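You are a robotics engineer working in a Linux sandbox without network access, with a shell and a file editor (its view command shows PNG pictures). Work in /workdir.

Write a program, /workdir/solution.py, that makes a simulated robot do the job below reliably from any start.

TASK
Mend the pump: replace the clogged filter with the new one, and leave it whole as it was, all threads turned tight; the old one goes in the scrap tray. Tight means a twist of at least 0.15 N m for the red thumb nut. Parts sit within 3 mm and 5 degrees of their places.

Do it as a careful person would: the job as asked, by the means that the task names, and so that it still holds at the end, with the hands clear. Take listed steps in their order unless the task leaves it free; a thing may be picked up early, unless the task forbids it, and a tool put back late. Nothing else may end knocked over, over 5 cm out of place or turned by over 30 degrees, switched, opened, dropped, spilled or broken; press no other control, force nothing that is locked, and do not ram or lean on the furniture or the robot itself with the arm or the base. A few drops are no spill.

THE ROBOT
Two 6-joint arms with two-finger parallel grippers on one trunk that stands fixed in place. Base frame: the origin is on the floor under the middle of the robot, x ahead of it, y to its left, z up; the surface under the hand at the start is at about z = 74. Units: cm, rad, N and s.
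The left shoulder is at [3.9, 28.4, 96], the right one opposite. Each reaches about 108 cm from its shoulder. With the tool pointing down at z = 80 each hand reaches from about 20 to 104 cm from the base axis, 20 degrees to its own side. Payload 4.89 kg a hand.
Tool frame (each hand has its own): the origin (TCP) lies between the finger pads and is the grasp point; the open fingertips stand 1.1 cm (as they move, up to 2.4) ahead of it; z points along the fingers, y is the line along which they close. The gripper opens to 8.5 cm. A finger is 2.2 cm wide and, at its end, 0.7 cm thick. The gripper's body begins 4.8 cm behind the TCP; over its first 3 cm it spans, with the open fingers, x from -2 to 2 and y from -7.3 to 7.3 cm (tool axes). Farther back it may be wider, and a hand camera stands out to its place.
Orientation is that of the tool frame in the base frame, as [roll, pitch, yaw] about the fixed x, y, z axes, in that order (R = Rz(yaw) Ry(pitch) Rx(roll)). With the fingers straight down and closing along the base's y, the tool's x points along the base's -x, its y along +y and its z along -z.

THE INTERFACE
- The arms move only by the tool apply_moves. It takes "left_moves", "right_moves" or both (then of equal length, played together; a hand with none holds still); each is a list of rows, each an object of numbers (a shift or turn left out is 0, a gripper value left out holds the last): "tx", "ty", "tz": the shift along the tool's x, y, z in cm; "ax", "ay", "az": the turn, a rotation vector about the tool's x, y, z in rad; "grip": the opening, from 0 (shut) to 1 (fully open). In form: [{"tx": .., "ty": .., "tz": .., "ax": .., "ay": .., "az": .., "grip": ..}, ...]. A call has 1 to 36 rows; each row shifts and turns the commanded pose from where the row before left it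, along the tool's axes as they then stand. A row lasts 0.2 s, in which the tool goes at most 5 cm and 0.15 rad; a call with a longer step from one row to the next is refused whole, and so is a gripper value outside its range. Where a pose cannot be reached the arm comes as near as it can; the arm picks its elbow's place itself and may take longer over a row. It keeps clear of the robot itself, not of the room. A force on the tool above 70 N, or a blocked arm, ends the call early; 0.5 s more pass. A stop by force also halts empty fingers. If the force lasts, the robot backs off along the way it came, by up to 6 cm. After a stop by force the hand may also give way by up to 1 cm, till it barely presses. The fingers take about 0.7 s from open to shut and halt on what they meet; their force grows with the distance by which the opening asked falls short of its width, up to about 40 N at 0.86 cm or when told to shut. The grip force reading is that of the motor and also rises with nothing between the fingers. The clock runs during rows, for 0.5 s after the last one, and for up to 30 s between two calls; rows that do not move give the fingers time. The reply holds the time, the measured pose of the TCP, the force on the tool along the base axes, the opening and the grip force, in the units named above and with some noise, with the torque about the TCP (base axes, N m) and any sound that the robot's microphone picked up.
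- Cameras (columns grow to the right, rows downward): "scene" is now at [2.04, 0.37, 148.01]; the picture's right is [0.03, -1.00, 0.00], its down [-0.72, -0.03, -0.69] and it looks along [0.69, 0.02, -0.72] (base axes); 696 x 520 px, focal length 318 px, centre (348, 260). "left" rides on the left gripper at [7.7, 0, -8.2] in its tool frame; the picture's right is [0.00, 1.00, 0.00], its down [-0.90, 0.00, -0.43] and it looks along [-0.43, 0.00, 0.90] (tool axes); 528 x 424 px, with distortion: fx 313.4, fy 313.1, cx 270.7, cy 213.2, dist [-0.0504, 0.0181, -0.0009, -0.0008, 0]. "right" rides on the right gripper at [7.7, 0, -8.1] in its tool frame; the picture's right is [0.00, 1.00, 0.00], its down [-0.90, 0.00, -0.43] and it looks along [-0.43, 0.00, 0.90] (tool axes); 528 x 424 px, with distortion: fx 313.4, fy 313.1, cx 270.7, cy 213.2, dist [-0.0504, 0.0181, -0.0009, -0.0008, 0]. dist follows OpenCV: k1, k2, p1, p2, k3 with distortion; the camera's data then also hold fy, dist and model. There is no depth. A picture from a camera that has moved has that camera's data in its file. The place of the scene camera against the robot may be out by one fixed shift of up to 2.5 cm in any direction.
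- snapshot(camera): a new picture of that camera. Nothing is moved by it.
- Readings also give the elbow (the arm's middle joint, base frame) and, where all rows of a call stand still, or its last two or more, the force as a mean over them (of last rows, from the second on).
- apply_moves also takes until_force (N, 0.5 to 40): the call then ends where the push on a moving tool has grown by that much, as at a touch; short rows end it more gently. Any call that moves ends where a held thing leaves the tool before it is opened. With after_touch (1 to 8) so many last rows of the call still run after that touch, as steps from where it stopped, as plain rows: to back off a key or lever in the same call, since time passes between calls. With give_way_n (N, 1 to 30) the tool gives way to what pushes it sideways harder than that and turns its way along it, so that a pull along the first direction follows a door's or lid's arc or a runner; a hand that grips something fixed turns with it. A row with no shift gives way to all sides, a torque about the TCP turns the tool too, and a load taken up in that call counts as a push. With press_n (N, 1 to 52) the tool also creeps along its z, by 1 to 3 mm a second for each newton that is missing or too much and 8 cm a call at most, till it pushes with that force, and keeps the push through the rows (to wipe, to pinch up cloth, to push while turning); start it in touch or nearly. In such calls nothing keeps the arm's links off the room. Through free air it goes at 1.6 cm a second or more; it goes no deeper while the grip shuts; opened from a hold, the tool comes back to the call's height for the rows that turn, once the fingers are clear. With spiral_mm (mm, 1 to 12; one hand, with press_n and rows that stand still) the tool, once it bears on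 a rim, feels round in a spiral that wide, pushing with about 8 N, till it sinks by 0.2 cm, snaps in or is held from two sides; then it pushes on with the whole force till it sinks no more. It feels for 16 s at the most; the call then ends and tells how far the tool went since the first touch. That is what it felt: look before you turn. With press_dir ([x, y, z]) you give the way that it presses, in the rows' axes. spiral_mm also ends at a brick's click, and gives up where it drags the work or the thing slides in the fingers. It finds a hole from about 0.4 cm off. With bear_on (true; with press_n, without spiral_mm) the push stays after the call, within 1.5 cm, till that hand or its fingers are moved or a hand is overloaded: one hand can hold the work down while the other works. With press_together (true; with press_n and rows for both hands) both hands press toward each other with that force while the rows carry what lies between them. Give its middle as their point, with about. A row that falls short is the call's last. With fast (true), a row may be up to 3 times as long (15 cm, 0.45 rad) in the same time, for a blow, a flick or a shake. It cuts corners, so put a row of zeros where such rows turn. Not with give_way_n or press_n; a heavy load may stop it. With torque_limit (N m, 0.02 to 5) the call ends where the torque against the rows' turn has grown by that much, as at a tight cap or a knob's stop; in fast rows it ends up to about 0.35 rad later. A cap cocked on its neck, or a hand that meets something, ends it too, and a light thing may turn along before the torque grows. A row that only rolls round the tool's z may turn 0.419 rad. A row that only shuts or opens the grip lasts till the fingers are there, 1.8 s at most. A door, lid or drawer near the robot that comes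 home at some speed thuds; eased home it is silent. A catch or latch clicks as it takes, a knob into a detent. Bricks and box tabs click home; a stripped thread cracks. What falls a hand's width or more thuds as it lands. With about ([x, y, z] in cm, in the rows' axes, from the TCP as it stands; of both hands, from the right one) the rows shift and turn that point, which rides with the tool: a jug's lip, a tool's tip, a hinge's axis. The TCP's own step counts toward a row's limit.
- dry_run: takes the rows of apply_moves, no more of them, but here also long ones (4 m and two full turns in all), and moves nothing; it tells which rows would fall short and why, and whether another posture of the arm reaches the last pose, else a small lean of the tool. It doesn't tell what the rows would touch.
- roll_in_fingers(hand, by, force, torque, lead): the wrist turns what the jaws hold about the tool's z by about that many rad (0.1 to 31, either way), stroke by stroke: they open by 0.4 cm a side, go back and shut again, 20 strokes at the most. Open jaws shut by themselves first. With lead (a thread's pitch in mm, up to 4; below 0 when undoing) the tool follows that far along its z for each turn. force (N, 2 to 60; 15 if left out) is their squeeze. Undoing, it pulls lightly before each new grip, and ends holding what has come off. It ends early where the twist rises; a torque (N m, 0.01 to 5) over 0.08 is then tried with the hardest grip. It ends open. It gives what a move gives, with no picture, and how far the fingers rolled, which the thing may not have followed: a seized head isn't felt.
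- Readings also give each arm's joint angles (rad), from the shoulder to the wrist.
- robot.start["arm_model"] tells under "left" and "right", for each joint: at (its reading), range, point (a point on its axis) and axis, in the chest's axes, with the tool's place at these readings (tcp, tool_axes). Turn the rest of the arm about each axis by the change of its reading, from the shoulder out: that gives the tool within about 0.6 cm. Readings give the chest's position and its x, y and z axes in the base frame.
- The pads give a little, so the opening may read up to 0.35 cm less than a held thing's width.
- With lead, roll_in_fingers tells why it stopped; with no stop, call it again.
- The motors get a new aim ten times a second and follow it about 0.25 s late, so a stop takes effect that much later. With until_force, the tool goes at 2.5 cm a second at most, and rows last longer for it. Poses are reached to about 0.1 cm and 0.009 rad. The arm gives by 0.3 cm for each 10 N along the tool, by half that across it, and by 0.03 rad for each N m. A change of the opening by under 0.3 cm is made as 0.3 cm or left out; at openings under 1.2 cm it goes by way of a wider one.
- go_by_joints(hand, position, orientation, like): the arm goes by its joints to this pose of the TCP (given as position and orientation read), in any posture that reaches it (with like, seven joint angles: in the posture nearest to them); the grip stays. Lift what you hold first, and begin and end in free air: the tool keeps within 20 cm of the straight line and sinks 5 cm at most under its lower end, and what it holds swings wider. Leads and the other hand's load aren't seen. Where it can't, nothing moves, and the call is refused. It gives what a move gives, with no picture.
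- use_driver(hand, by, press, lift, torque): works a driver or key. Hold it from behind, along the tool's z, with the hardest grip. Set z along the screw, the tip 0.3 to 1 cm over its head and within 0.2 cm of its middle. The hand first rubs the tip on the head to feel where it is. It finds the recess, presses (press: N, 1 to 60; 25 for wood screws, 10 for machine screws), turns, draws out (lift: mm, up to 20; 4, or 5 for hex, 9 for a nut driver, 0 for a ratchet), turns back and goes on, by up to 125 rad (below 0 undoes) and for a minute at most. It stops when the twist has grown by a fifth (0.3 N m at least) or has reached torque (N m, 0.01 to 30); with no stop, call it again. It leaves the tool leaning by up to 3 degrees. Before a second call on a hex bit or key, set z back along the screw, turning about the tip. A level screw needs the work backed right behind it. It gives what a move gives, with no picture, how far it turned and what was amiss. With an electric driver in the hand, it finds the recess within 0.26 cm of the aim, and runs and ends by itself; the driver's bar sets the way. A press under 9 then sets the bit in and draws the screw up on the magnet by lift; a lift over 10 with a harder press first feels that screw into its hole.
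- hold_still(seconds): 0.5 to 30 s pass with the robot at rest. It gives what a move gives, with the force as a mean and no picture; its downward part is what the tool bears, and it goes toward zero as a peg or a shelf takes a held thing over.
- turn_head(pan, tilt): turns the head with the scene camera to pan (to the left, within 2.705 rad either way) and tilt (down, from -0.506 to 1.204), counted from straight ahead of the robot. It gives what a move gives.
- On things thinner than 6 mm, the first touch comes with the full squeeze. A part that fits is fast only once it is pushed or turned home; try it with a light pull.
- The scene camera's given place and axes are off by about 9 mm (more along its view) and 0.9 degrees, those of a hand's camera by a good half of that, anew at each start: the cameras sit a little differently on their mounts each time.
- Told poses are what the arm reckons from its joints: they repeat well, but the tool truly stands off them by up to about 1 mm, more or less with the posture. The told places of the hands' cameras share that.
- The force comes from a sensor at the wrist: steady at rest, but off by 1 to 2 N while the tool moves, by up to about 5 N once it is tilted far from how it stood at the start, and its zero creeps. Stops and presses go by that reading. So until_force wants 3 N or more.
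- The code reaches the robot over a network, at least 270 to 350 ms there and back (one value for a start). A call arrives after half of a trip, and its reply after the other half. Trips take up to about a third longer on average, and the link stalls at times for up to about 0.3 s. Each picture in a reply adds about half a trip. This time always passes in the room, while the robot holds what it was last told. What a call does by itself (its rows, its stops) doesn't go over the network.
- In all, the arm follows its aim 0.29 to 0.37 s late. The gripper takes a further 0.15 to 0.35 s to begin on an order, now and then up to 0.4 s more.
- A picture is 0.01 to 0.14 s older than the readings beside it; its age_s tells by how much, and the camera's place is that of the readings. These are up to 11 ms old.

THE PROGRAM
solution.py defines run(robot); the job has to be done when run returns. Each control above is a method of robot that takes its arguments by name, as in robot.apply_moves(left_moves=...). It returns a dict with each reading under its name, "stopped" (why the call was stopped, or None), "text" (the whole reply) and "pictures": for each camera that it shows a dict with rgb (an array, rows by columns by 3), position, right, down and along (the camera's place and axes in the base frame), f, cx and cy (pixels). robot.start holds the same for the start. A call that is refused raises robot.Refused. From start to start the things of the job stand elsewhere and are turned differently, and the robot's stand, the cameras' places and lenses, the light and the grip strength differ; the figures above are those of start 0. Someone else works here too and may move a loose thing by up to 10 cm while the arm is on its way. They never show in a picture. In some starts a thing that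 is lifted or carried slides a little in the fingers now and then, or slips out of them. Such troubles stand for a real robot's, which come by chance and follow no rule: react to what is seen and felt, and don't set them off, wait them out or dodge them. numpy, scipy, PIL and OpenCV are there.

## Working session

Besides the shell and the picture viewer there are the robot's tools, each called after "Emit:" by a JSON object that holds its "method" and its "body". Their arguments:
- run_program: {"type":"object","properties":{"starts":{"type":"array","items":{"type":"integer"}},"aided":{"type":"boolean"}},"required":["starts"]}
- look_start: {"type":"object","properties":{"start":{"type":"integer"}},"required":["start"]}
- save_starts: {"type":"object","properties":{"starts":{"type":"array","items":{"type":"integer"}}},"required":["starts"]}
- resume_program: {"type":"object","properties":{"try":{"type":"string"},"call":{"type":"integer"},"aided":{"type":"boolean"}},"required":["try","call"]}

Start 0 reads:
time_s: 0.0
left_position: [51.79, 21.5, 103.83]
left_orientation: [-3.141, 0.0, 3.142]
left_force: [0.2, 0.3, 0.0]
left_wrist_torque: [-0.05, 0.02, 0.0]
left_opening: 8.52
left_gripper_force: 0.1
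left_joint angles: [0.15, 0.014, 0.0, 1.827, 1.841, 1.571, 0.15]
left_elbow: [6.51, 41.19, 138.47]
right_position: [49.66, -26.03, 109.04]
right_orientation: [3.142, 0.0, 3.141]
right_force: [-0.3, 0.0, -0.1]
right_wrist_torque: [-0.01, -0.04, 0.0]
right_opening: 8.52
right_gripper_force: 0.1
right_joint angles: [0.058, -0.103, 0.0, 1.803, 1.7, 1.571, 0.059]
right_elbow: [1.59, -41.59, 138.3]
chest position: [-0.01, -0.01, 95.98]
chest axes: [[1.0, 0.0, 0.0], [0.0, 1.0, 0.0], [0.0, 0.0, 1.0]]
head pan, tilt: [0.035, 0.806]
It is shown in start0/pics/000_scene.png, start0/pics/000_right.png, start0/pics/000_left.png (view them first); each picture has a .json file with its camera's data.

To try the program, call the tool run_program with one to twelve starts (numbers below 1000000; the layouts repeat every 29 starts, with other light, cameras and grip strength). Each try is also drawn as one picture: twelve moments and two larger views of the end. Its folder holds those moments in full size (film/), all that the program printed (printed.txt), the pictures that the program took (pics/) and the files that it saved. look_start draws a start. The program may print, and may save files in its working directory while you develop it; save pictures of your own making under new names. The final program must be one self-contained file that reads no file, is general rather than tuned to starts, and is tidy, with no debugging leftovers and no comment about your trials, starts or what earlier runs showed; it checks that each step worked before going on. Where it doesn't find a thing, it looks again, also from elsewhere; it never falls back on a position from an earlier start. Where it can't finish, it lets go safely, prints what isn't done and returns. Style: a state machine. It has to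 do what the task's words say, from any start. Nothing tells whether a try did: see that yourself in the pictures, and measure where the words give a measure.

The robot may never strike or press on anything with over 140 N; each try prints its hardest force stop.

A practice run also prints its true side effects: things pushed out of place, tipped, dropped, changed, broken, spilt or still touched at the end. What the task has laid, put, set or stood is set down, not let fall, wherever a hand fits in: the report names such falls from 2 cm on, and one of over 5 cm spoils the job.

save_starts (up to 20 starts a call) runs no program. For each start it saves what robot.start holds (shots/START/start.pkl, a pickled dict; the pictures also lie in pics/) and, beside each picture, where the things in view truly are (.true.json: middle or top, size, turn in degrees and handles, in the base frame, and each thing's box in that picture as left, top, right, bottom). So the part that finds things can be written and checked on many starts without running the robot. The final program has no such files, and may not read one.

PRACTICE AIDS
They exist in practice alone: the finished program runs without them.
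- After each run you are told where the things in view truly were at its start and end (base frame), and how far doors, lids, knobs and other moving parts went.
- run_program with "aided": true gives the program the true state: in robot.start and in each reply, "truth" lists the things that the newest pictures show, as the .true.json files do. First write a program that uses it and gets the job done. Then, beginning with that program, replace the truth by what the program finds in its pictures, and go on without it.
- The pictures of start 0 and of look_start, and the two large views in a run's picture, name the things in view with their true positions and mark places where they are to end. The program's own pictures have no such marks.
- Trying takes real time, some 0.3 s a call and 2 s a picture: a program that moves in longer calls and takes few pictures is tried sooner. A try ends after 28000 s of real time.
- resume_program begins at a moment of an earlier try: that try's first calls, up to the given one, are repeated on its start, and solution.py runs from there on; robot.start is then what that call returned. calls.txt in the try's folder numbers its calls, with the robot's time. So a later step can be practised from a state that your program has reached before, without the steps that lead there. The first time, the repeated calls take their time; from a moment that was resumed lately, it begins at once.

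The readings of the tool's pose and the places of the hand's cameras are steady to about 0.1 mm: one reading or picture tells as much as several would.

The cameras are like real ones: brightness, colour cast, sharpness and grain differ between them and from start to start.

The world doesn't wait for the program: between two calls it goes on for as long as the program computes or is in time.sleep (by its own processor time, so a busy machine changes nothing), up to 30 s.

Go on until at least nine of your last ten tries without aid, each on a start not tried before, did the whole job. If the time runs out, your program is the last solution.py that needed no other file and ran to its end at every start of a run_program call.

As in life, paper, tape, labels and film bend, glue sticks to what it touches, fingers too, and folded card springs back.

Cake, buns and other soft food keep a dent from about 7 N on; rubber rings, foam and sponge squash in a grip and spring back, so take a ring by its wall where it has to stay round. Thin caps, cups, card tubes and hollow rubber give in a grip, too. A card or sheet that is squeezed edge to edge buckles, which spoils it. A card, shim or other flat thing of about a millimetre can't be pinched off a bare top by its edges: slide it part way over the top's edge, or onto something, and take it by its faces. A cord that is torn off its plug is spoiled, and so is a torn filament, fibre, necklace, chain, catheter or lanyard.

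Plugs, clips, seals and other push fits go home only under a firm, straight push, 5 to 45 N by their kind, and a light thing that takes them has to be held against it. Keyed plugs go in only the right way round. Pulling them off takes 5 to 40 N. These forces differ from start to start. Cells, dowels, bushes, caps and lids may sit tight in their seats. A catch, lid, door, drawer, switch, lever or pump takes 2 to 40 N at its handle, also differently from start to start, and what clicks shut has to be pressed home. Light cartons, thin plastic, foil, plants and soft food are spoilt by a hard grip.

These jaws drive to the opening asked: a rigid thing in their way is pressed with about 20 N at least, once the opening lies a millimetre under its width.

```bash
cd /workdir; ls -laR . | head -50; cat start0/pics/*.json; nproc; free -g; python3 -c "import cv2, scipy, numpy; print(cv2.__version__, scipy.__version__, numpy.__version__)"
```

```text
.:
total 16
drwxr-xr-x  4 agent agent 4096 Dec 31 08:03 .
drwxr-xr-x 22 root  root  4096 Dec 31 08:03 ..
drwxr-xr-x  2 agent agent 4096 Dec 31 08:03 pics
drwxr-xr-x  3 agent agent 4096 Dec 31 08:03 start0

./pics:
total 8
drwxr-xr-x 2 agent agent 4096 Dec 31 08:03 .
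drwxr-xr-x 4 agent agent 4096 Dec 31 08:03 ..

./start0:
total 12
drwxr-xr-x 3 agent agent 4096 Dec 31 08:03 .
drwxr-xr-x 4 agent agent 4096 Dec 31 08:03 ..
drwxr-xr-x 2 agent agent 4096 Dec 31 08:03 pics

./start0/pics:
total 1184
drwxr-xr-x 2 agent agent   4096 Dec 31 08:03 .
drwxr-xr-x 3 agent agent   4096 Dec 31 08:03 ..
-rw-r--r-- 1 agent agent    274 Jan  1  1970 000_left.json
-rw-r--r-- 1 agent agent 293761 Jan  1  1970 000_left.png
-rw-r--r-- 1 agent agent    274 Jan  1  1970 000_right.json
-rw-r--r-- 1 agent agent 308516 Jan  1  1970 000_right.png
-rw-r--r-- 1 agent agent    194 Jan  1  1970 000_scene.json
-rw-r--r-- 1 agent agent 583086 Jan  1  1970 000_scene.png
{"position": [44.09, 21.5, 112.04], "right": [0.0011, 1.0, -0.0005], "down": [0.9026, -0.0007, 0.4305], "along": [0.4305, -0.0009, -0.9026], "f": 313.4, "cx": 270.7, "cy": 213.2, "fy": 313.1, "dist": [-0.0504, 0.0181, -0.0009, -0.0008, 0], "model": "radial", "age_s": 0.027}{"position": [41.93, -26.05, 117.27], "right": [0.002, 1.0, -0.0001], "down": [0.9026, -0.0019, 0.4305], "along": [0.4305, -0.001, -0.9026], "f": 313.4, "cx": 270.7, "cy": 213.2, "fy": 313.1, "dist": [-0.0504, 0.0181, -0.0009, -0.0008, 0], "model": "radial", "age_s": 0.032}{"position": [2.04, 0.37, 148.01], "right": [0.0349, -0.9994, 0.0], "down": [-0.7214, -0.0252, -0.6921], "along": [0.6917, 0.0241, -0.7218], "f": 318.5, "cx": 348.0, "cy": 260.0, "age_s": 0.043}2
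               total        used        free      shared  buff/cache   available
Mem:               3           0           3           0           0           3
Swap:              0           0           0
4.12.0 1.16.1 2.3.5
```

View /workdir/start0/pics/000_scene.png

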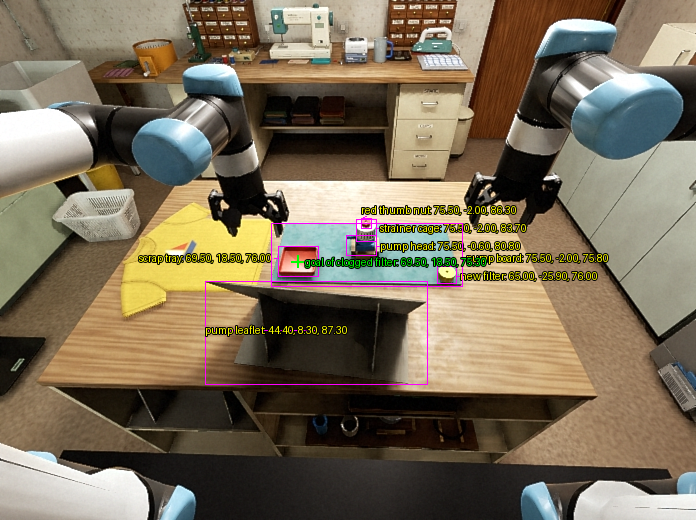

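View /workdir/start0/pics/000_right.png

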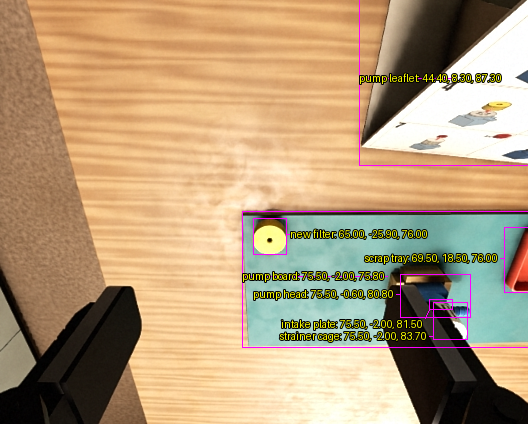

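View /workdir/start0/pics/000_left.png

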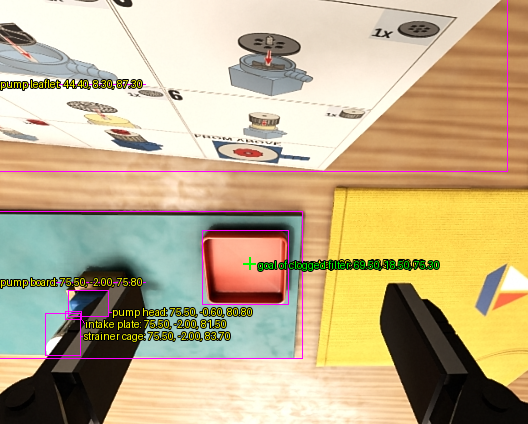

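Emit:
{"method": "save_starts", "body": {"starts": [0,1,2,3,4,5,6,7,8,9,10,11]}}

```text
shots/0: start.pkl, pics/000_scene.true.json, pics/000_right.true.json, pics/000_left.true.json
shots/1: start.pkl, pics/000_scene.true.json, pics/000_right.true.json, pics/000_left.true.json
shots/2: start.pkl, pics/000_scene.true.json, pics/000_right.true.json, pics/000_left.true.json
shots/3: start.pkl, pics/000_scene.true.json, pics/000_right.true.json, pics/000_left.true.json
shots/4: start.pkl, pics/000_scene.true.json, pics/000_right.true.json, pics/000_left.true.json
shots/5: start.pkl, pics/000_scene.true.json, pics/000_right.true.json, pics/000_left.true.json
shots/6: start.pkl, pics/000_scene.true.json, pics/000_right.true.json, pics/000_left.true.json
shots/7: start.pkl, pics/000_scene.true.json, pics/000_right.true.json, pics/000_left.true.json
shots/8: start.pkl, pics/000_scene.true.json, pics/000_right.true.json, pics/000_left.true.json
shots/9: start.pkl, pics/000_scene.true.json, pics/000_right.true.json, pics/000_left.true.json
shots/10: start.pkl, pics/000_scene.true.json, pics/000_right.true.json, pics/000_left.true.json
shots/11: start.pkl, pics/000_scene.true.json, pics/000_right.true.json, pics/000_left.true.json
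```

```bash
cd /workdir; ls shots/0/pics; for f in shots/0/pics/*.true.json; do echo $f; cat $f; echo; done; python3 -c "
import pickle
d=pickle.load(open('shots/0/start.pkl','rb'))
for k,v in d.items():
    if k=='pictures':
        for c,p in v.items(): print(c,{a:(b.shape if hasattr(b,'shape') else b) for a,b in p.items()})
    else: print(k,':',v)
"
```

```text
000_left.json
000_left.png
000_left.true.json
000_right.json
000_right.png
000_right.true.json
000_scene.json
000_scene.png
000_scene.true.json
shots/0/pics/000_left.true.json
{"time_s": 0.0, "things": [{"name": "intake plate", "centre": [75.5, -2.0, 81.5], "size": [6.0, 5.8, 0.8], "yaw": 90.0, "tilt": 0, "foot_top_z": [81.1, 81.9], "box": [65, 311, 81, 319]}, {"name": "new filter", "centre": [65.0, -25.9, 76.0], "size": [4.8, 4.7, 2.2], "yaw": -9.0, "tilt": 0, "foot_top_z": [74.9, 77.1]}, {"name": "strainer cage", "centre": [75.5, -2.0, 83.7], "size": [5.9, 5.8, 3.7], "yaw": 90.0, "tilt": 0, "foot_top_z": [81.9, 85.6], "box": [45, 313, 80, 355]}, {"name": "red thumb nut", "centre": [75.5, -2.0, 86.3], "size": [3.0, 2.9, 1.4], "yaw": 90.0, "tilt": 0, "foot_top_z": [85.6, 87.0]}, {"name": "scrap tray", "top": [69.5, 18.5, 75.3], "size": [10.0, 10.0], "yaw": 90.0}, {"name": "pump leaflet", "centre": [44.4, 8.3, 87.3], "size": [42.0, 19.3, 26.5], "yaw": 85.0, "tilt": 0, "foot_top_z": [74.0, 100.5], "box": [-2, -6, 507, 171]}, {"name": "scrap tray", "centre": [69.5, 18.5, 76.0], "size": [11.0, 11.0, 2.2], "yaw": 90.0, "tilt": 0, "foot_top_z": [74.9, 77.1], "box": [202, 230, 288, 304]}, {"name": "pump head", "centre": [75.5, -0.6, 80.8], "size": [9.1, 6.2, 11.8], "yaw": 90.0, "tilt": 0, "foot_top_z": [74.9, 86.7], "box": [68, 290, 108, 316]}, {"name": "pump board", "centre": [75.5, -2.0, 75.8], "size": [56.0, 27.0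, 3.7], "yaw": 90.0, "tilt": 0, "foot_top_z": [74.0, 77.7], "box": [-2, 211, 302, 358]}]}
shots/0/pics/000_right.true.json
{"time_s": 0.0, "things": [{"name": "intake plate", "centre": [75.5, -2.0, 81.5], "size": [6.0, 5.8, 0.8], "yaw": 90.0, "tilt": 0, "foot_top_z": [81.1, 81.9], "box": [429, 299, 452, 309]}, {"name": "new filter", "centre": [65.0, -25.9, 76.0], "size": [4.8, 4.7, 2.2], "yaw": -9.0, "tilt": 0, "foot_top_z": [74.9, 77.1], "box": [253, 218, 286, 254]}, {"name": "strainer cage", "centre": [75.5, -2.0, 83.7], "size": [5.9, 5.8, 3.7], "yaw": 90.0, "tilt": 0, "foot_top_z": [81.9, 85.6], "box": [433, 302, 467, 339]}, {"name": "red thumb nut", "centre": [75.5, -2.0, 86.3], "size": [3.0, 2.9, 1.4], "yaw": 90.0, "tilt": 0, "foot_top_z": [85.6, 87.0]}, {"name": "scrap tray", "top": [69.5, 18.5, 75.3], "size": [10.0, 10.0], "yaw": 90.0}, {"name": "pump leaflet", "centre": [44.4, 8.3, 87.3], "size": [42.0, 19.3, 26.5], "yaw": 85.0, "tilt": 0, "foot_top_z": [74.0, 100.5], "box": [359, -7, 543, 165]}, {"name": "scrap tray", "centre": [69.5, 18.5, 76.0], "size": [11.0, 11.0, 2.2], "yaw": 90.0, "tilt": 0, "foot_top_z": [74.9, 77.1], "box": [504, 227, 543, 292]}, {"name": "pump head", "centre": [75.5, -0.6, 80.8], "size": [9.1, 6.2, 11.8], "yaw": 90.0, "tilt": 0, "foot_top_z": [74.9, 86.7], "box": [400, 274, 470, 317]}, {"name": "pump board", "centre": [75.5, -2.0, 75.8], "size": [56.0, 27.0, 3.7], "yaw": 90.0, "tilt": 0, "foot_top_z": [74.0, 77.7], "box": [242, 211, 543, 347]}]}
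shots/0/pics/000_scene.true.json
{"time_s": 0.0, "things": [{"name": "intake plate", "centre": [75.5, -2.0, 81.5], "size": [6.0, 5.8, 0.8], "yaw": 90.0, "tilt": 0, "foot_top_z": [81.1, 81.9]}, {"name": "new filter", "centre": [65.0, -25.9, 76.0], "size": [4.8, 4.7, 2.2], "yaw": -9.0, "tilt": 0, "foot_top_z": [74.9, 77.1], "box": [437, 266, 456, 283]}, {"name": "strainer cage", "centre": [75.5, -2.0, 83.7], "size": [5.9, 5.8, 3.7], "yaw": 90.0, "tilt": 0, "foot_top_z": [81.9, 85.6], "box": [356, 219, 376, 241]}, {"name": "red thumb nut", "centre": [75.5, -2.0, 86.3], "size": [3.0, 2.9, 1.4], "yaw": 90.0, "tilt": 0, "foot_top_z": [85.6, 87.0], "box": [361, 218, 371, 228]}, {"name": "scrap tray", "top": [69.5, 18.5, 75.3], "size": [10.0, 10.0], "yaw": 90.0}, {"name": "pump leaflet", "centre": [44.4, 8.3, 87.3], "size": [42.0, 19.3, 26.5], "yaw": 85.0, "tilt": 0, "foot_top_z": [74.0, 100.5], "box": [205, 281, 427, 384]}, {"name": "scrap tray", "centre": [69.5, 18.5, 76.0], "size": [11.0, 11.0, 2.2], "yaw": 90.0, "tilt": 0, "foot_top_z": [74.9, 77.1], "box": [278, 246, 318, 276]}, {"name": "pump head", "centre": [75.5, -0.6, 80.8], "size": [9.1, 6.2, 11.8], "yaw": 90.0, "tilt": 0, "foot_top_z": [74.9, 86.7], "box": [346, 235, 376, 255]}, {"name": "pump board", "centre": [75.5, -2.0, 75.8], "size": [56.0, 27.0, 3.7], "yaw": 90.0, "tilt": 0, "foot_top_z": [74.0, 77.7], "box": [271, 223, 462, 286]}]}
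stopped : None
text : time_s: 0.0
left_position: [51.79, 21.5, 103.83]
left_orientation: [-3.141, 0.0, 3.142]
left_force: [0.2, 0.3, 0.0]
left_wrist_torque: [-0.05, 0.02, 0.0]
left_opening: 8.52
left_gripper_force: 0.1
left_joint angles: [0.15, 0.014, 0.0, 1.827, 1.841, 1.571, 0.15]
left_elbow: [6.51, 41.19, 138.47]
right_position: [49.66, -26.03, 109.04]
right_orientation: [3.142, 0.0, 3.141]
right_force: [-0.3, 0.0, -0.1]
right_wrist_torque: [-0.01, -0.04, 0.0]
right_opening: 8.52
right_gripper_force: 0.1
right_joint angles: [0.058, -0.103, 0.0, 1.803, 1.7, 1.571, 0.059]
right_elbow: [1.59, -41.59, 138.3]
chest position: [-0.01, -0.01, 95.98]
chest axes: [[1.0, 0.0, 0.0], [0.0, 1.0, 0.0], [0.0, 0.0, 1.0]]
head pan, tilt: [0.035, 0.806]
time_s : 0.0
left_position : [51.79, 21.5, 103.83]
left_orientation : [-3.141, 0.0, 3.142]
left_force : [0.2, 0.3, 0.0]
left_wrist_torque : [-0.05, 0.02, 0.0]
left_opening : 8.52
left_gripper_force : 0.1
left_joint angles : [0.15, 0.014, 0.0, 1.827, 1.841, 1.571, 0.15]
left_elbow : [6.51, 41.19, 138.47]
right_position : [49.66, -26.03, 109.04]
right_orientation : [3.142, 0.0, 3.141]
right_force : [-0.3, 0.0, -0.1]
right_wrist_torque : [-0.01, -0.04, 0.0]
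right_opening : 8.52
right_gripper_force : 0.1
right_joint angles : [0.058, -0.103, 0.0, 1.803, 1.7, 1.571, 0.059]
right_elbow : [1.59, -41.59, 138.3]
chest position : [-0.01, -0.01, 95.98]
chest axes : [[1.0, 0.0, 0.0], [0.0, 1.0, 0.0], [0.0, 0.0, 1.0]]
head pan, tilt : [0.035, 0.806]
scene {'position': (3,), 'right': (3,), 'down': (3,), 'along': (3,), 'f': 318.5, 'cx': 348.0, 'cy': 260.0, 'age_s': 0.043, 'rgb': (520, 696, 3)}
right {'position': (3,), 'right': (3,), 'down': (3,), 'along': (3,), 'f': 313.4, 'cx': 270.7, 'cy': 213.2, 'fy': 313.1, 'dist': (5,), 'model': 'radial', 'age_s': 0.032, 'rgb': (424, 528, 3)}
left {'position': (3,), 'right': (3,), 'down': (3,), 'along': (3,), 'f': 313.4, 'cx': 270.7, 'cy': 213.2, 'fy': 313.1, 'dist': (5,), 'model': 'radial', 'age_s': 0.027, 'rgb': (424, 528, 3)}
arm_model : {'left': {'at': [0.15045, 0.01344, 0.00017, 1.82771, 1.8415, 1.57027, 0.1508], 'range': [[-2.96706, 2.96706], [-1.65806, 1.95477], [0.0, 0.0], [0.03491, 2.86234], [-1.15192, 4.76475], [-2.96706, 2.96706], [-3.05433, 3.05433]], 'point': [[6.0, 42.0, 0.0], [3.93, 28.36, 0.0], [3.93, 28.36, 0.0], [6.46, 41.22, 42.5], [43.81, 35.56, 32.02], [41.91, 23.0, 32.02], [51.79, 21.5, 22.03]], 'axis': [[0.0, 0.0, -1.0], [0.1499, 0.9887, 0.0], [0.0, 0.0, 0.0], [0.1499, 0.9887, 0.0], [-0.1499, -0.9887, 0.0], [0.9887, -0.1499, 0.0002], [-0.0001, 0.0005, 1.0]], 'slides': [False, False, False, False, False, False, False], 'tcp': [51.8, 21.49, 7.82], 'tool_axes': [[-1.0, -0.0003, -0.0001], [-0.0003, 1.0, -0.0005], [0.0001, -0.0005, -1.0]]}, 'right': {'at': [0.05812, -0.10297, 0.0, 1.80223, 1.69925, 1.5708, 0.05882], 'range': [[-2.96706, 2.96706], [-1.65806, 1.95477], [0.0, 0.0], [0.03491, 2.86234], [-1.15192, 4.76475], [-2.96706, 2.96706], [-3.05433, 3.05433]], 'point': [[6.0, -42.0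, 0.0], [5.2, -28.22, 0.0], [5.2, -28.22, 0.0], [1.6, -41.55, 42.27], [40.41, -39.3, 37.25], [39.67, -26.62, 37.25], [49.65, -26.04, 27.25]], 'axis': [[0.0, 0.0, 1.0], [-0.058, 0.9983, 0.0], [0.0, 0.0, 0.0], [-0.058, 0.9983, 0.0], [0.058, -0.9983, 0.0], [-0.9983, -0.058, 0.0001], [-0.0001, 0.0, -1.0]], 'slides': [False, False, False, False, False, False, False], 'tcp': [49.65, -26.04, 13.04], 'tool_axes': [[-1.0, 0.0007, 0.0001], [0.0007, 1.0, 0.0], [-0.0001, 0.0, -1.0]]}}
```

Emit:
{"method": "save_starts", "body": {"starts": [12,13,14,15,16,17,18,19,20,21,22,23,24,25,26,27,28]}}

```text
shots/12: start.pkl, pics/000_scene.true.json, pics/000_right.true.json, pics/000_left.true.json
shots/13: start.pkl, pics/000_scene.true.json, pics/000_right.true.json, pics/000_left.true.json
shots/14: start.pkl, pics/000_scene.true.json, pics/000_right.true.json, pics/000_left.true.json
shots/15: start.pkl, pics/000_scene.true.json, pics/000_right.true.json, pics/000_left.true.json
shots/16: start.pkl, pics/000_scene.true.json, pics/000_right.true.json, pics/000_left.true.json
shots/17: start.pkl, pics/000_scene.true.json, pics/000_right.true.json, pics/000_left.true.json
shots/18: start.pkl, pics/000_scene.true.json, pics/000_right.true.json, pics/000_left.true.json
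shots/19: start.pkl, pics/000_scene.true.json, pics/000_right.true.json, pics/000_left.true.json
shots/20: start.pkl, pics/000_scene.true.json, pics/000_right.true.json, pics/000_left.true.json
shots/21: start.pkl, pics/000_scene.true.json, pics/000_right.true.json, pics/000_left.true.json
shots/22: start.pkl, pics/000_scene.true.json, pics/000_right.true.json, pics/000_left.true.json
shots/23: start.pkl, pics/000_scene.true.json, pics/000_right.true.json, pics/000_left.true.json
shots/24: start.pkl, pics/000_scene.true.json, pics/000_right.true.json, pics/000_left.true.json
shots/25: start.pkl, pics/000_scene.true.json, pics/000_right.true.json, pics/000_left.true.json
shots/26: start.pkl, pics/000_scene.true.json, pics/000_right.true.json, pics/000_left.true.json
shots/27: start.pkl, pics/000_scene.true.json, pics/000_right.true.json, pics/000_left.true.json
shots/28: start.pkl, pics/000_scene.true.json, pics/000_right.true.json, pics/000_left.true.json
```

```bash
cd /workdir; cat > dev_list.py <<'E'
import json,pickle
for s in range(29):
    d=pickle.load(open(f'shots/{s}/start.pkl','rb'))
    T={}
    for c in ('scene','left','right'):
        for t in json.load(open(f'shots/{s}/pics/000_{c}.true.json'))['things']:
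            if 'centre' in t: T[t['name']]=t
    print('==',s,'L',d['left_position'],'R',d['right_position'],'chest',d['chest position'],'head',d['head pan, tilt'], d['scene']['f'], d['left']['f'],d['right']['f'], d['scene']['rgb'].shape,d['left']['rgb'].shape)
    for n,t in sorted(T.items()):
        if n in('intake plate','red thumb nut'): continue
        print('   ',n,t['centre'],t['size'],t['yaw'],t['foot_top_z'])
E
python3 dev_list.py
```

```text
Traceback (most recent call last):
  File "/workdir/dev_list.py", line 8, in <module>
    print('==',s,'L',d['left_position'],'R',d['right_position'],'chest',d['chest position'],'head',d['head pan, tilt'], d['scene']['f'], d['left']['f'],d['right']['f'], d['scene']['rgb'].shape,d['left']['rgb'].shape)
                                                                                                                        ~^^^^^^^^^
KeyError: 'scene'
```

```bash
cd /workdir; mkdir -p v; python3 -c "
import cv2,numpy as np
for k in range(3):
    ims=[cv2.imread(f'shots/{s}/pics/000_scene.png')[130:430,130:570] if s<29 else np.zeros((300,440,3),np.uint8) for s in range(k*12,k*12+12)]
    for i,im in enumerate(ims): cv2.putText(im,str(k*12+i),(5,20),0,0.7,(0,255,0),2)
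    cv2.imwrite(f'v/scenes{k}.png',np.vstack([np.hstack(ims[i*4:i*4+4]) for i in range(3)]))
"
```

```text
(no output)
```

```bash
cd /workdir; sed -i "s/d\['scene'\]/d['pictures']['scene']/g; s/d\['left'\]/d['pictures']['left']/g; s/d\['right'\]/d['pictures']['right']/g" dev_list.py; python3 dev_list.py
```

```text
== 0 L [51.79, 21.5, 103.83] R [49.66, -26.03, 109.04] chest [-0.01, -0.01, 95.98] head [0.035, 0.806] 318.5 313.4 313.4 (520, 696, 3) (424, 528, 3)
    new filter [65.0, -25.9, 76.0] [4.8, 4.7, 2.2] -9.0 [74.9, 77.1]
    pump board [75.5, -2.0, 75.8] [56.0, 27.0, 3.7] 90.0 [74.0, 77.7]
    pump head [75.5, -0.6, 80.8] [9.1, 6.2, 11.8] 90.0 [74.9, 86.7]
    pump leaflet [44.4, 8.3, 87.3] [42.0, 19.3, 26.5] 85.0 [74.0, 100.5]
    scrap tray [69.5, 18.5, 76.0] [11.0, 11.0, 2.2] 90.0 [74.9, 77.1]
    strainer cage [75.5, -2.0, 83.7] [5.9, 5.8, 3.7] 90.0 [81.9, 85.6]
== 1 L [54.81, 11.59, 106.39] R [56.91, -25.87, 108.97] chest [0.01, 0.01, 96.01] head [-0.08, 0.817] 339.5 313.4 313.4 (520, 696, 3) (424, 528, 3)
    clogged filter [70.5, -7.0, 83.0] [4.8, 4.7, 2.2] 90.0 [81.9, 84.1]
    new filter [68.2, -26.8, 76.0] [4.8, 4.7, 2.2] -150.0 [74.9, 77.1]
    pump board [70.5, -7.0, 75.8] [56.0, 27.0, 3.7] 90.0 [74.0, 77.7]
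    pump head [70.5, -5.6, 80.8] [9.1, 6.2, 11.8] 90.0 [74.9, 86.7]
    pump leaflet [42.7, -8.8, 87.3] [42.0, 19.3, 26.5] 89.0 [74.0, 100.5]
    scrap tray [64.5, 13.5, 76.0] [11.0, 11.0, 2.2] 90.0 [74.9, 77.1]
    strainer cage [70.5, -7.0, 83.7] [5.9, 5.8, 3.7] 90.0 [81.9, 85.6]
== 2 L [53.15, 17.68, 104.0] R [58.55, -21.74, 109.99] chest [0.0, -0.01, 96.0] head [0.106, 0.841] 344.5 313.4 313.4 (520, 696, 3) (424, 528, 3)
    clogged filter [70.5, -2.0, 83.0] [4.8, 4.7, 2.2] 90.0 [81.9, 84.1]
    new filter [58.9, -13.1, 76.0] [4.8, 4.7, 2.2] -57.0 [74.9, 77.1]
    pump board [70.5, -2.0, 75.8] [56.0, 27.0, 3.7] 90.0 [74.0, 77.7]
    pump head [70.5, -0.6, 80.8] [9.1, 6.2, 11.8] 90.0 [74.9, 86.7]
    pump leaflet [42.5, 3.9, 87.3] [42.0, 19.3, 26.5] 93.0 [74.0, 100.5]
    scrap tray [64.5, 18.5, 76.0] [11.0, 11.0, 2.2] 90.0 [74.9, 77.1]
    strainer cage [70.5, -2.0, 83.7] [5.9, 5.8, 3.7] 90.0 [81.9, 85.6]
== 3 L [50.58, 24.14, 111.69] R [65.29, -28.18, 106.78] chest [0.0, 0.0, 96.01] head [-0.033, 0.817] 339.9 313.4 313.4 (520, 696, 3) (424, 528, 3)
    clogged filter [70.5, -2.0, 83.0] [4.8, 4.7, 2.2] 90.0 [81.9, 84.1]
    new filter [68.4, -22.1, 76.0] [4.8, 4.7, 2.2] -12.0 [74.9, 77.1]
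    pump board [70.5, -2.0, 75.8] [56.0, 27.0, 3.7] 90.0 [74.0, 77.7]
    pump head [70.5, -0.6, 80.8] [9.1, 6.2, 11.8] 90.0 [74.9, 86.7]
    pump leaflet [41.3, 1.6, 87.3] [42.0, 19.3, 26.5] 100.0 [74.0, 100.5]
    scrap tray [64.5, 18.5, 76.0] [11.0, 11.0, 2.2] 90.0 [74.9, 77.1]
    strainer cage [70.5, -2.0, 83.7] [5.9, 5.8, 3.7] 90.0 [81.9, 85.6]
== 4 L [61.51, 22.69, 103.75] R [51.99, -20.83, 102.21] chest [0.0, 0.03, 96.01] head [0.086, 0.78] 351.0 313.4 313.4 (520, 696, 3) (424, 528, 3)
    clogged filter [75.5, -2.0, 83.0] [4.8, 4.7, 2.2] 90.0 [81.9, 84.1]
    folded green t-shirt [44.1, -12.5, 59.6] [18.9, 22.9, 2.1] -179.0 [58.6, 60.7]
    new filter [70.7, -16.9, 76.0] [4.8, 4.7, 2.2] 1.0 [74.9, 77.1]
    pump board [75.5, -2.0, 75.8] [56.0, 27.0, 3.7] 90.0 [74.0, 77.7]
    pump head [75.5, -0.6, 80.8] [9.1, 6.2, 11.8] 90.0 [74.9, 86.7]
    pump leaflet [45.2, 1.3, 87.3] [42.0, 19.3, 26.5] 90.0 [74.0, 100.5]
    scrap tray [69.5, 18.5, 76.0] [11.0, 11.0, 2.2] 90.0 [74.9, 77.1]
    strainer cage [75.5, -2.0, 83.7] [5.9, 5.8, 3.7] 90.0 [81.9, 85.6]Traceback (most recent call last):
  File "/workdir/dev_list.py", line 11, in <module>
    print('   ',n,t['centre'],t['size'],t['yaw'],t['foot_top_z'])
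                              ~^^^^^^^^
KeyError: 'size'
```

View /workdir/v/scenes0.png

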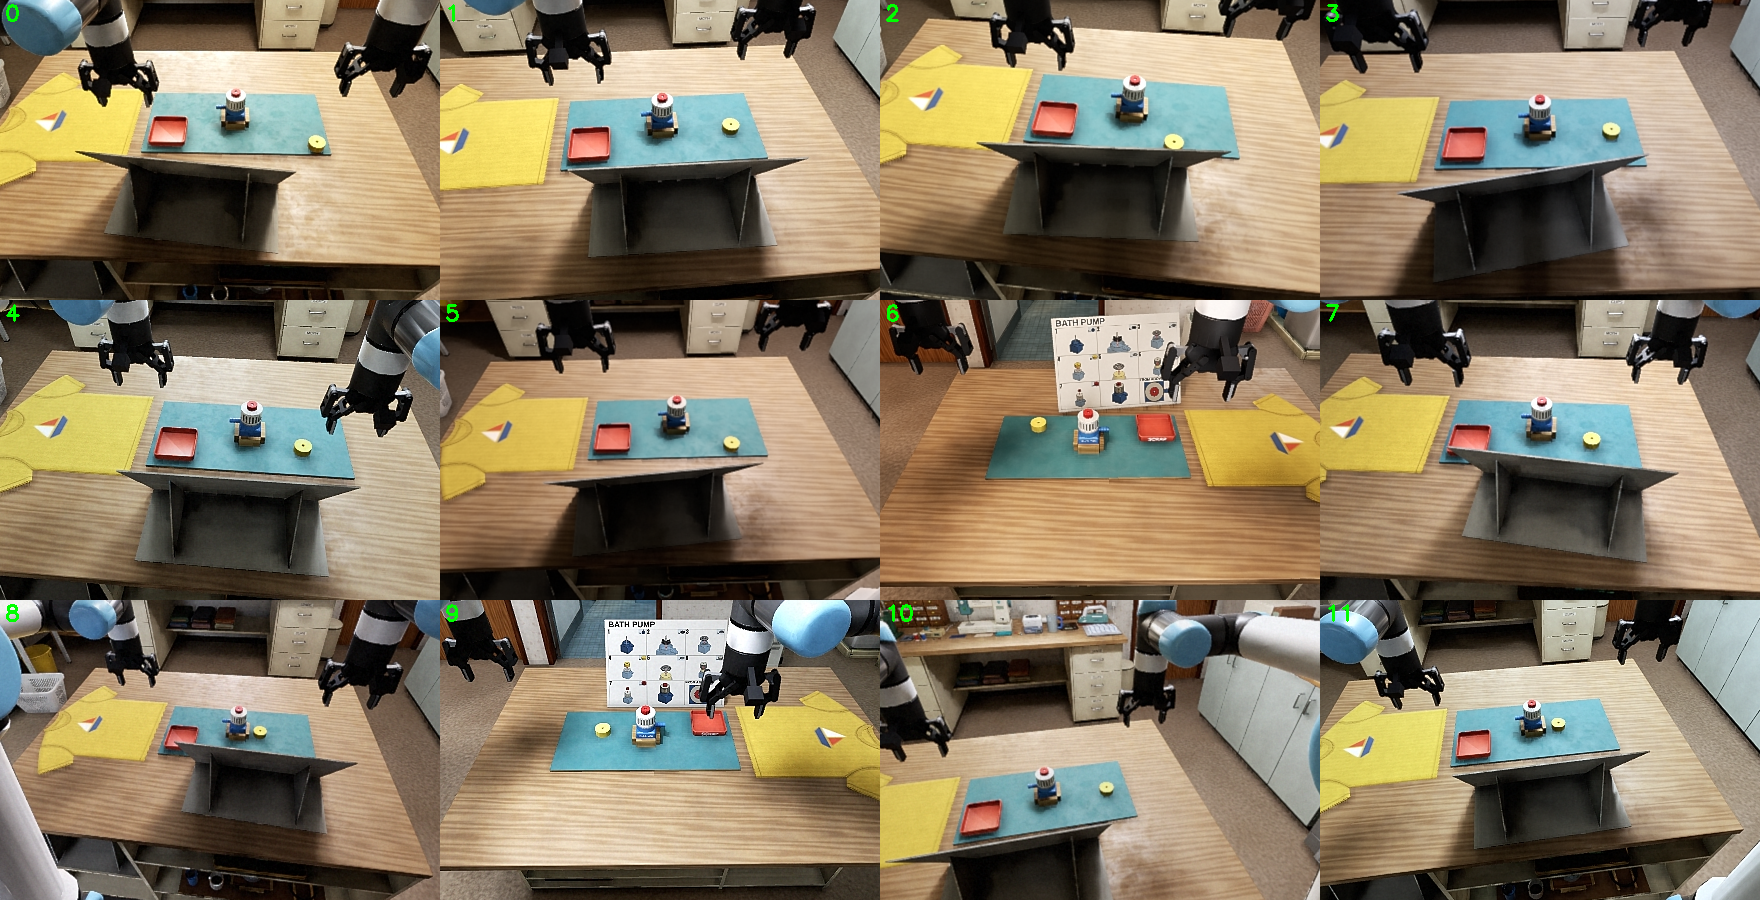

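```bash
cd /workdir; cat > dev_list.py <<'E'
import json,pickle
for s in range(29):
    d=pickle.load(open(f'shots/{s}/start.pkl','rb'))
    T={}
    for c in ('scene','left','right'):
        for t in json.load(open(f'shots/{s}/pics/000_{c}.true.json'))['things']:
            if 'centre' in t: T[t['name']]=t
    P=d['pictures']
    f=lambda n: (T[n]['centre'][:2],T[n].get('yaw')) if n in T else None
    print(s,'L',[round(v) for v in d['left_position']],'R',[round(v) for v in d['right_position']],'ch',round(d['chest position'][2]),'hd',d['head pan, tilt'], P['scene']['f'],'cage',f('strainer cage'),T['strainer cage']['centre'][2],'new',f('new filter')[0],'tray',f('scrap tray')[0],'leaf',f('pump leaflet'),[n for n in T if n not in ('intake plate','red thumb nut','strainer cage','new filter','scrap tray','pump leaflet','pump head','pump board','clogged filter')])
E
python3 dev_list.py
```

```text
0 L [52, 22, 104] R [50, -26, 109] ch 96 hd [0.035, 0.806] 318.5 cage ([75.5, -2.0], 90.0) 83.7 new [65.0, -25.9] tray [69.5, 18.5] leaf ([44.4, 8.3], 85.0) []
1 L [55, 12, 106] R [57, -26, 109] ch 96 hd [-0.08, 0.817] 339.5 cage ([70.5, -7.0], 90.0) 83.7 new [68.2, -26.8] tray [64.5, 13.5] leaf ([42.7, -8.8], 89.0) []
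2 L [53, 18, 104] R [59, -22, 110] ch 96 hd [0.106, 0.841] 344.5 cage ([70.5, -2.0], 90.0) 83.7 new [58.9, -13.1] tray [64.5, 18.5] leaf ([42.5, 3.9], 93.0) []
3 L [51, 24, 112] R [65, -28, 107] ch 96 hd [-0.033, 0.817] 339.9 cage ([70.5, -2.0], 90.0) 83.7 new [68.4, -22.1] tray [64.5, 18.5] leaf ([41.3, 1.6], 100.0) []
4 L [62, 23, 104] R [52, -21, 102] ch 96 hd [0.086, 0.78] 351.0 cage ([75.5, -2.0], 90.0) 83.7 new [70.7, -16.9] tray [69.5, 18.5] leaf ([45.2, 1.3], 90.0) ['yellow t-shirt', 'folded green t-shirt']
5 L [54, 15, 111] R [60, -29, 111] ch 96 hd [-0.016, 0.819] 291.4 cage ([70.5, -7.0], 90.0) 83.7 new [60.7, -23.9] tray [64.5, 13.5] leaf ([39.4, 0.5], 95.0) []Traceback (most recent call last):
  File "/workdir/dev_list.py", line 10, in <module>
    print(s,'L',[round(v) for v in d['left_position']],'R',[round(v) for v in d['right_position']],'ch',round(d['chest position'][2]),'hd',d['head pan, tilt'], P['scene']['f'],'cage',f('strainer cage'),T['strainer cage']['centre'][2],'new',f('new filter')[0],'tray',f('scrap tray')[0],'leaf',f('pump leaflet'),[n for n in T if n not in ('intake plate','red thumb nut','strainer cage','new filter','scrap tray','pump leaflet','pump head','pump board','clogged filter')])
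                                                                                                                                                                                                                                                                          ~~~~~~~~~~~~~~~^^^
TypeError: 'NoneType' object is not subscriptable
```

View /workdir/v/scenes1.png

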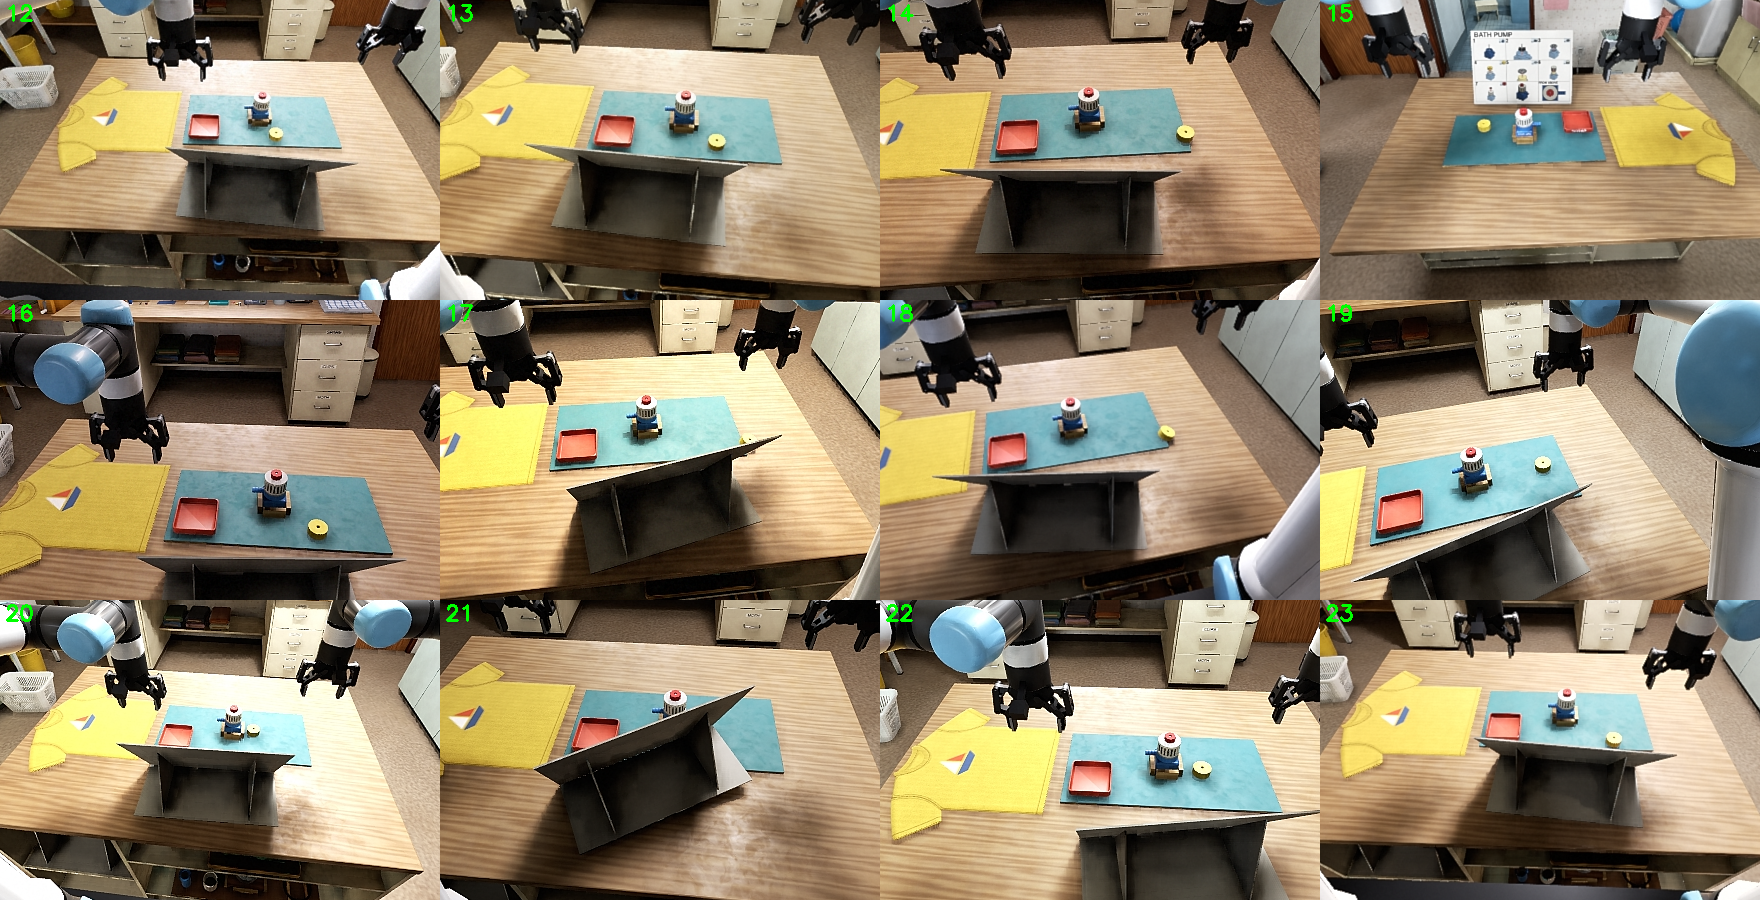

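```bash
cd /workdir; cat > dev_list.py <<'E'
import json,pickle
for s in range(29):
    d=pickle.load(open(f'shots/{s}/start.pkl','rb'))
    T={}
    for c in ('scene','left','right'):
        for t in json.load(open(f'shots/{s}/pics/000_{c}.true.json'))['things']:
            if 'centre' in t: T[t['name']]=t
    P=d['pictures']
    f=lambda n: (T[n]['centre'],T[n].get('yaw')) if n in T else (None,None)
    print(s,'L',[round(v) for v in d['left_position']],'R',[round(v) for v in d['right_position']],'ch',round(d['chest position'][2]),'cage',*f('strainer cage'),'new',f('new filter')[0],'tray',f('scrap tray')[0],'leaf',*f('pump leaflet'),[n for n in T if n not in ('intake plate','red thumb nut','strainer cage','new filter','scrap tray','pump leaflet','pump head','pump board','clogged filter')])
E
python3 dev_list.py
```

```text
0 L [52, 22, 104] R [50, -26, 109] ch 96 cage [75.5, -2.0, 83.7] 90.0 new [65.0, -25.9, 76.0] tray [69.5, 18.5, 76.0] leaf [44.4, 8.3, 87.3] 85.0 []
1 L [55, 12, 106] R [57, -26, 109] ch 96 cage [70.5, -7.0, 83.7] 90.0 new [68.2, -26.8, 76.0] tray [64.5, 13.5, 76.0] leaf [42.7, -8.8, 87.3] 89.0 []
2 L [53, 18, 104] R [59, -22, 110] ch 96 cage [70.5, -2.0, 83.7] 90.0 new [58.9, -13.1, 76.0] tray [64.5, 18.5, 76.0] leaf [42.5, 3.9, 87.3] 93.0 []
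3 L [51, 24, 112] R [65, -28, 107] ch 96 cage [70.5, -2.0, 83.7] 90.0 new [68.4, -22.1, 76.0] tray [64.5, 18.5, 76.0] leaf [41.3, 1.6, 87.3] 100.0 []
4 L [62, 23, 104] R [52, -21, 102] ch 96 cage [75.5, -2.0, 83.7] 90.0 new [70.7, -16.9, 76.0] tray [69.5, 18.5, 76.0] leaf [45.2, 1.3, 87.3] 90.0 ['yellow t-shirt', 'folded green t-shirt']
5 L [54, 15, 111] R [60, -29, 111] ch 96 cage [70.5, -7.0, 83.7] 90.0 new [60.7, -23.9, 76.0] tray [64.5, 13.5, 76.0] leaf [39.4, 0.5, 87.3] 95.0 []
6 L [66, 32, 109] R [53, -18, 112] ch 96 cage [79.5, 2.0, 83.7] -90.0 new [87.0, 17.8, 76.0] tray None leaf None None []
7 L [52, 22, 111] R [62, -22, 105] ch 96 cage [75.5, 3.0, 83.7] 90.0 new [70.9, -11.6, 76.0] tray [69.5, 23.5, 76.0] leaf [47.9, -1.8, 87.3] 84.0 []
8 L [67, 34, 102] R [52, -21, 111] ch 96 cage [75.5, 3.0, 83.7] 90.0 new [75.3, -5.4, 76.0] tray [69.5, 23.5, 76.0] leaf [49.6, -3.9, 87.3] 87.0 ['yellow t-shirt']
9 L [69, 38, 105] R [54, -17, 107] ch 96 cage [79.5, 2.0, 83.7] -90.0 new [82.0, 16.1, 76.0] tray [85.5, -18.5, 76.0] leaf None None []
10 L [60, 29, 106] R [61, -25, 109] ch 96 cage [70.5, 3.0, 83.7] 90.0 new [68.9, -17.2, 76.0] tray [64.5, 23.5, 76.0] leaf [42.5, 9.5, 87.3] 91.0 ['yellow t-shirt']
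11 L [61, 23, 102] R [60, -32, 111] ch 96 cage [75.5, -7.0, 83.7] 90.0 new [75.1, -16.1, 76.0] tray [69.5, 13.5, 76.0] leaf [44.6, -8.2, 87.3] 91.0 ['metal screen', 'yellow t-shirt']
12 L [55, 11, 109] R [67, -40, 107] ch 96 cage [75.5, -12.0, 83.7] 90.0 new [66.4, -17.3, 76.0] tray [69.5, 8.5, 76.0] leaf [43.8, -7.1, 87.3] 86.0 []
13 L [64, 30, 105] R [63, -30, 111] ch 96 cage [70.5, -2.0, 83.7] 90.0 new [62.3, -11.7, 76.0] tray [64.5, 18.5, 76.0] leaf [42.7, 7.9, 87.3] 88.0 ['yellow t-shirt']
14 L [52, 20, 108] R [64, -30, 101] ch 96 cage [70.5, -2.0, 83.7] 90.0 new [62.4, -29.2, 76.0] tray [64.5, 18.5, 76.0] leaf [40.1, 3.7, 87.3] 86.0 ['metal screen']
15 L [64, 29, 112] R [61, -24, 111] ch 96 cage [79.5, 2.0, 83.7] -90.0 new [84.8, 17.6, 76.0] tray [85.5, -18.5, 76.0] leaf None None []
16 L [59, 24, 104] R [61, -37, 111] ch 96 cage [75.5, -7.0, 83.7] 90.0 new [67.1, -17.7, 76.0] tray [69.5, 13.5, 76.0] leaf [45.5, -2.8, 87.3] 94.0 ['metal screen', 'yellow t-shirt']
17 L [53, 17, 107] R [68, -35, 101] ch 96 cage [75.5, -7.0, 83.7] 90.0 new [66.3, -36.3, 75.7] tray [69.5, 13.5, 76.0] leaf [46.5, -9.8, 87.3] 102.0 ['metal screen']
18 L [54, 15, 106] R [61, -42, 112] ch 96 cage [70.5, -7.0, 83.7] 90.0 new [61.6, -35.6, 75.9] tray [64.5, 13.5, 76.0] leaf [41.3, 0.2, 87.3] 80.0 []
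19 L [60, 22, 104] R [70, -27, 104] ch 96 cage [70.5, -2.0, 83.7] 90.0 new [70.2, -22.3, 76.0] tray [64.5, 18.5, 76.0] leaf [41.9, -1.3, 87.3] 100.0 ['yellow t-shirt']
20 L [55, 27, 102] R [63, -21, 104] ch 96 cage [75.5, 3.0, 83.7] 90.0 new [75.9, -4.8, 76.0] tray [69.5, 23.5, 76.0] leaf [48.0, 8.7, 87.3] 92.0 ['metal screen']
21 L [67, 35, 107] R [65, -28, 107] ch 96 cage [70.6, 3.0, 83.7] 90.0 new [67.7, -4.5, 76.2] tray [64.6, 23.5, 76.0] leaf [50.3, 7.7, 89.0] 118.0 ['yellow t-shirt']
22 L [53, 17, 104] R [60, -36, 102] ch 96 cage [70.5, -12.0, 83.7] 90.0 new [69.2, -21.8, 76.0] tray [64.5, 8.5, 76.0] leaf [41.0, -12.3, 87.3] 98.0 ['metal screen', 'yellow t-shirt']
23 L [59, 13, 108] R [56, -30, 103] ch 96 cage [70.5, -7.0, 83.7] 90.0 new [60.1, -22.4, 76.0] tray [64.5, 13.5, 76.0] leaf [43.1, -6.3, 87.3] 86.0 ['metal screen']
24 L [53, 28, 101] R [53, -18, 104] ch 96 cage [70.5, 8.0, 83.7] 90.0 new [68.8, -1.1, 76.0] tray [64.5, 28.5, 76.0] leaf [41.2, 12.2, 87.3] 83.0 []
25 L [58, 23, 111] R [65, -28, 107] ch 96 cage [70.5, -2.0, 83.7] 90.0 new [61.6, -23.3, 76.0] tray [64.5, 18.5, 76.0] leaf [42.8, 4.4, 87.3] 98.0 []
26 L [61, 24, 110] R [61, -24, 103] ch 96 cage [70.5, -2.0, 83.7] 90.0 new [59.9, -22.9, 76.0] tray [64.5, 18.5, 76.0] leaf [40.5, 0.4, 87.3] 84.0 []
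27 L [54, 24, 109] R [60, -26, 102] ch 96 cage [75.5, -2.0, 83.7] 90.0 new [69.1, -32.2, 75.6] tray [69.5, 18.5, 76.0] leaf [46.9, -0.6, 87.3] 87.0 ['metal screen']
28 L [57, 25, 104] R [53, -17, 102] ch 96 cage [74.5, 7.0, 83.7] -90.0 new [84.5, 10.2, 76.0] tray [80.5, -13.5, 76.0] leaf None None []
```

```bash
cd /workdir; python3 -c "
import cv2
im=cv2.imread('v/scenes2.png')[:600]
cv2.imwrite('v/a.png',im)"
```

```text
(no output)
```

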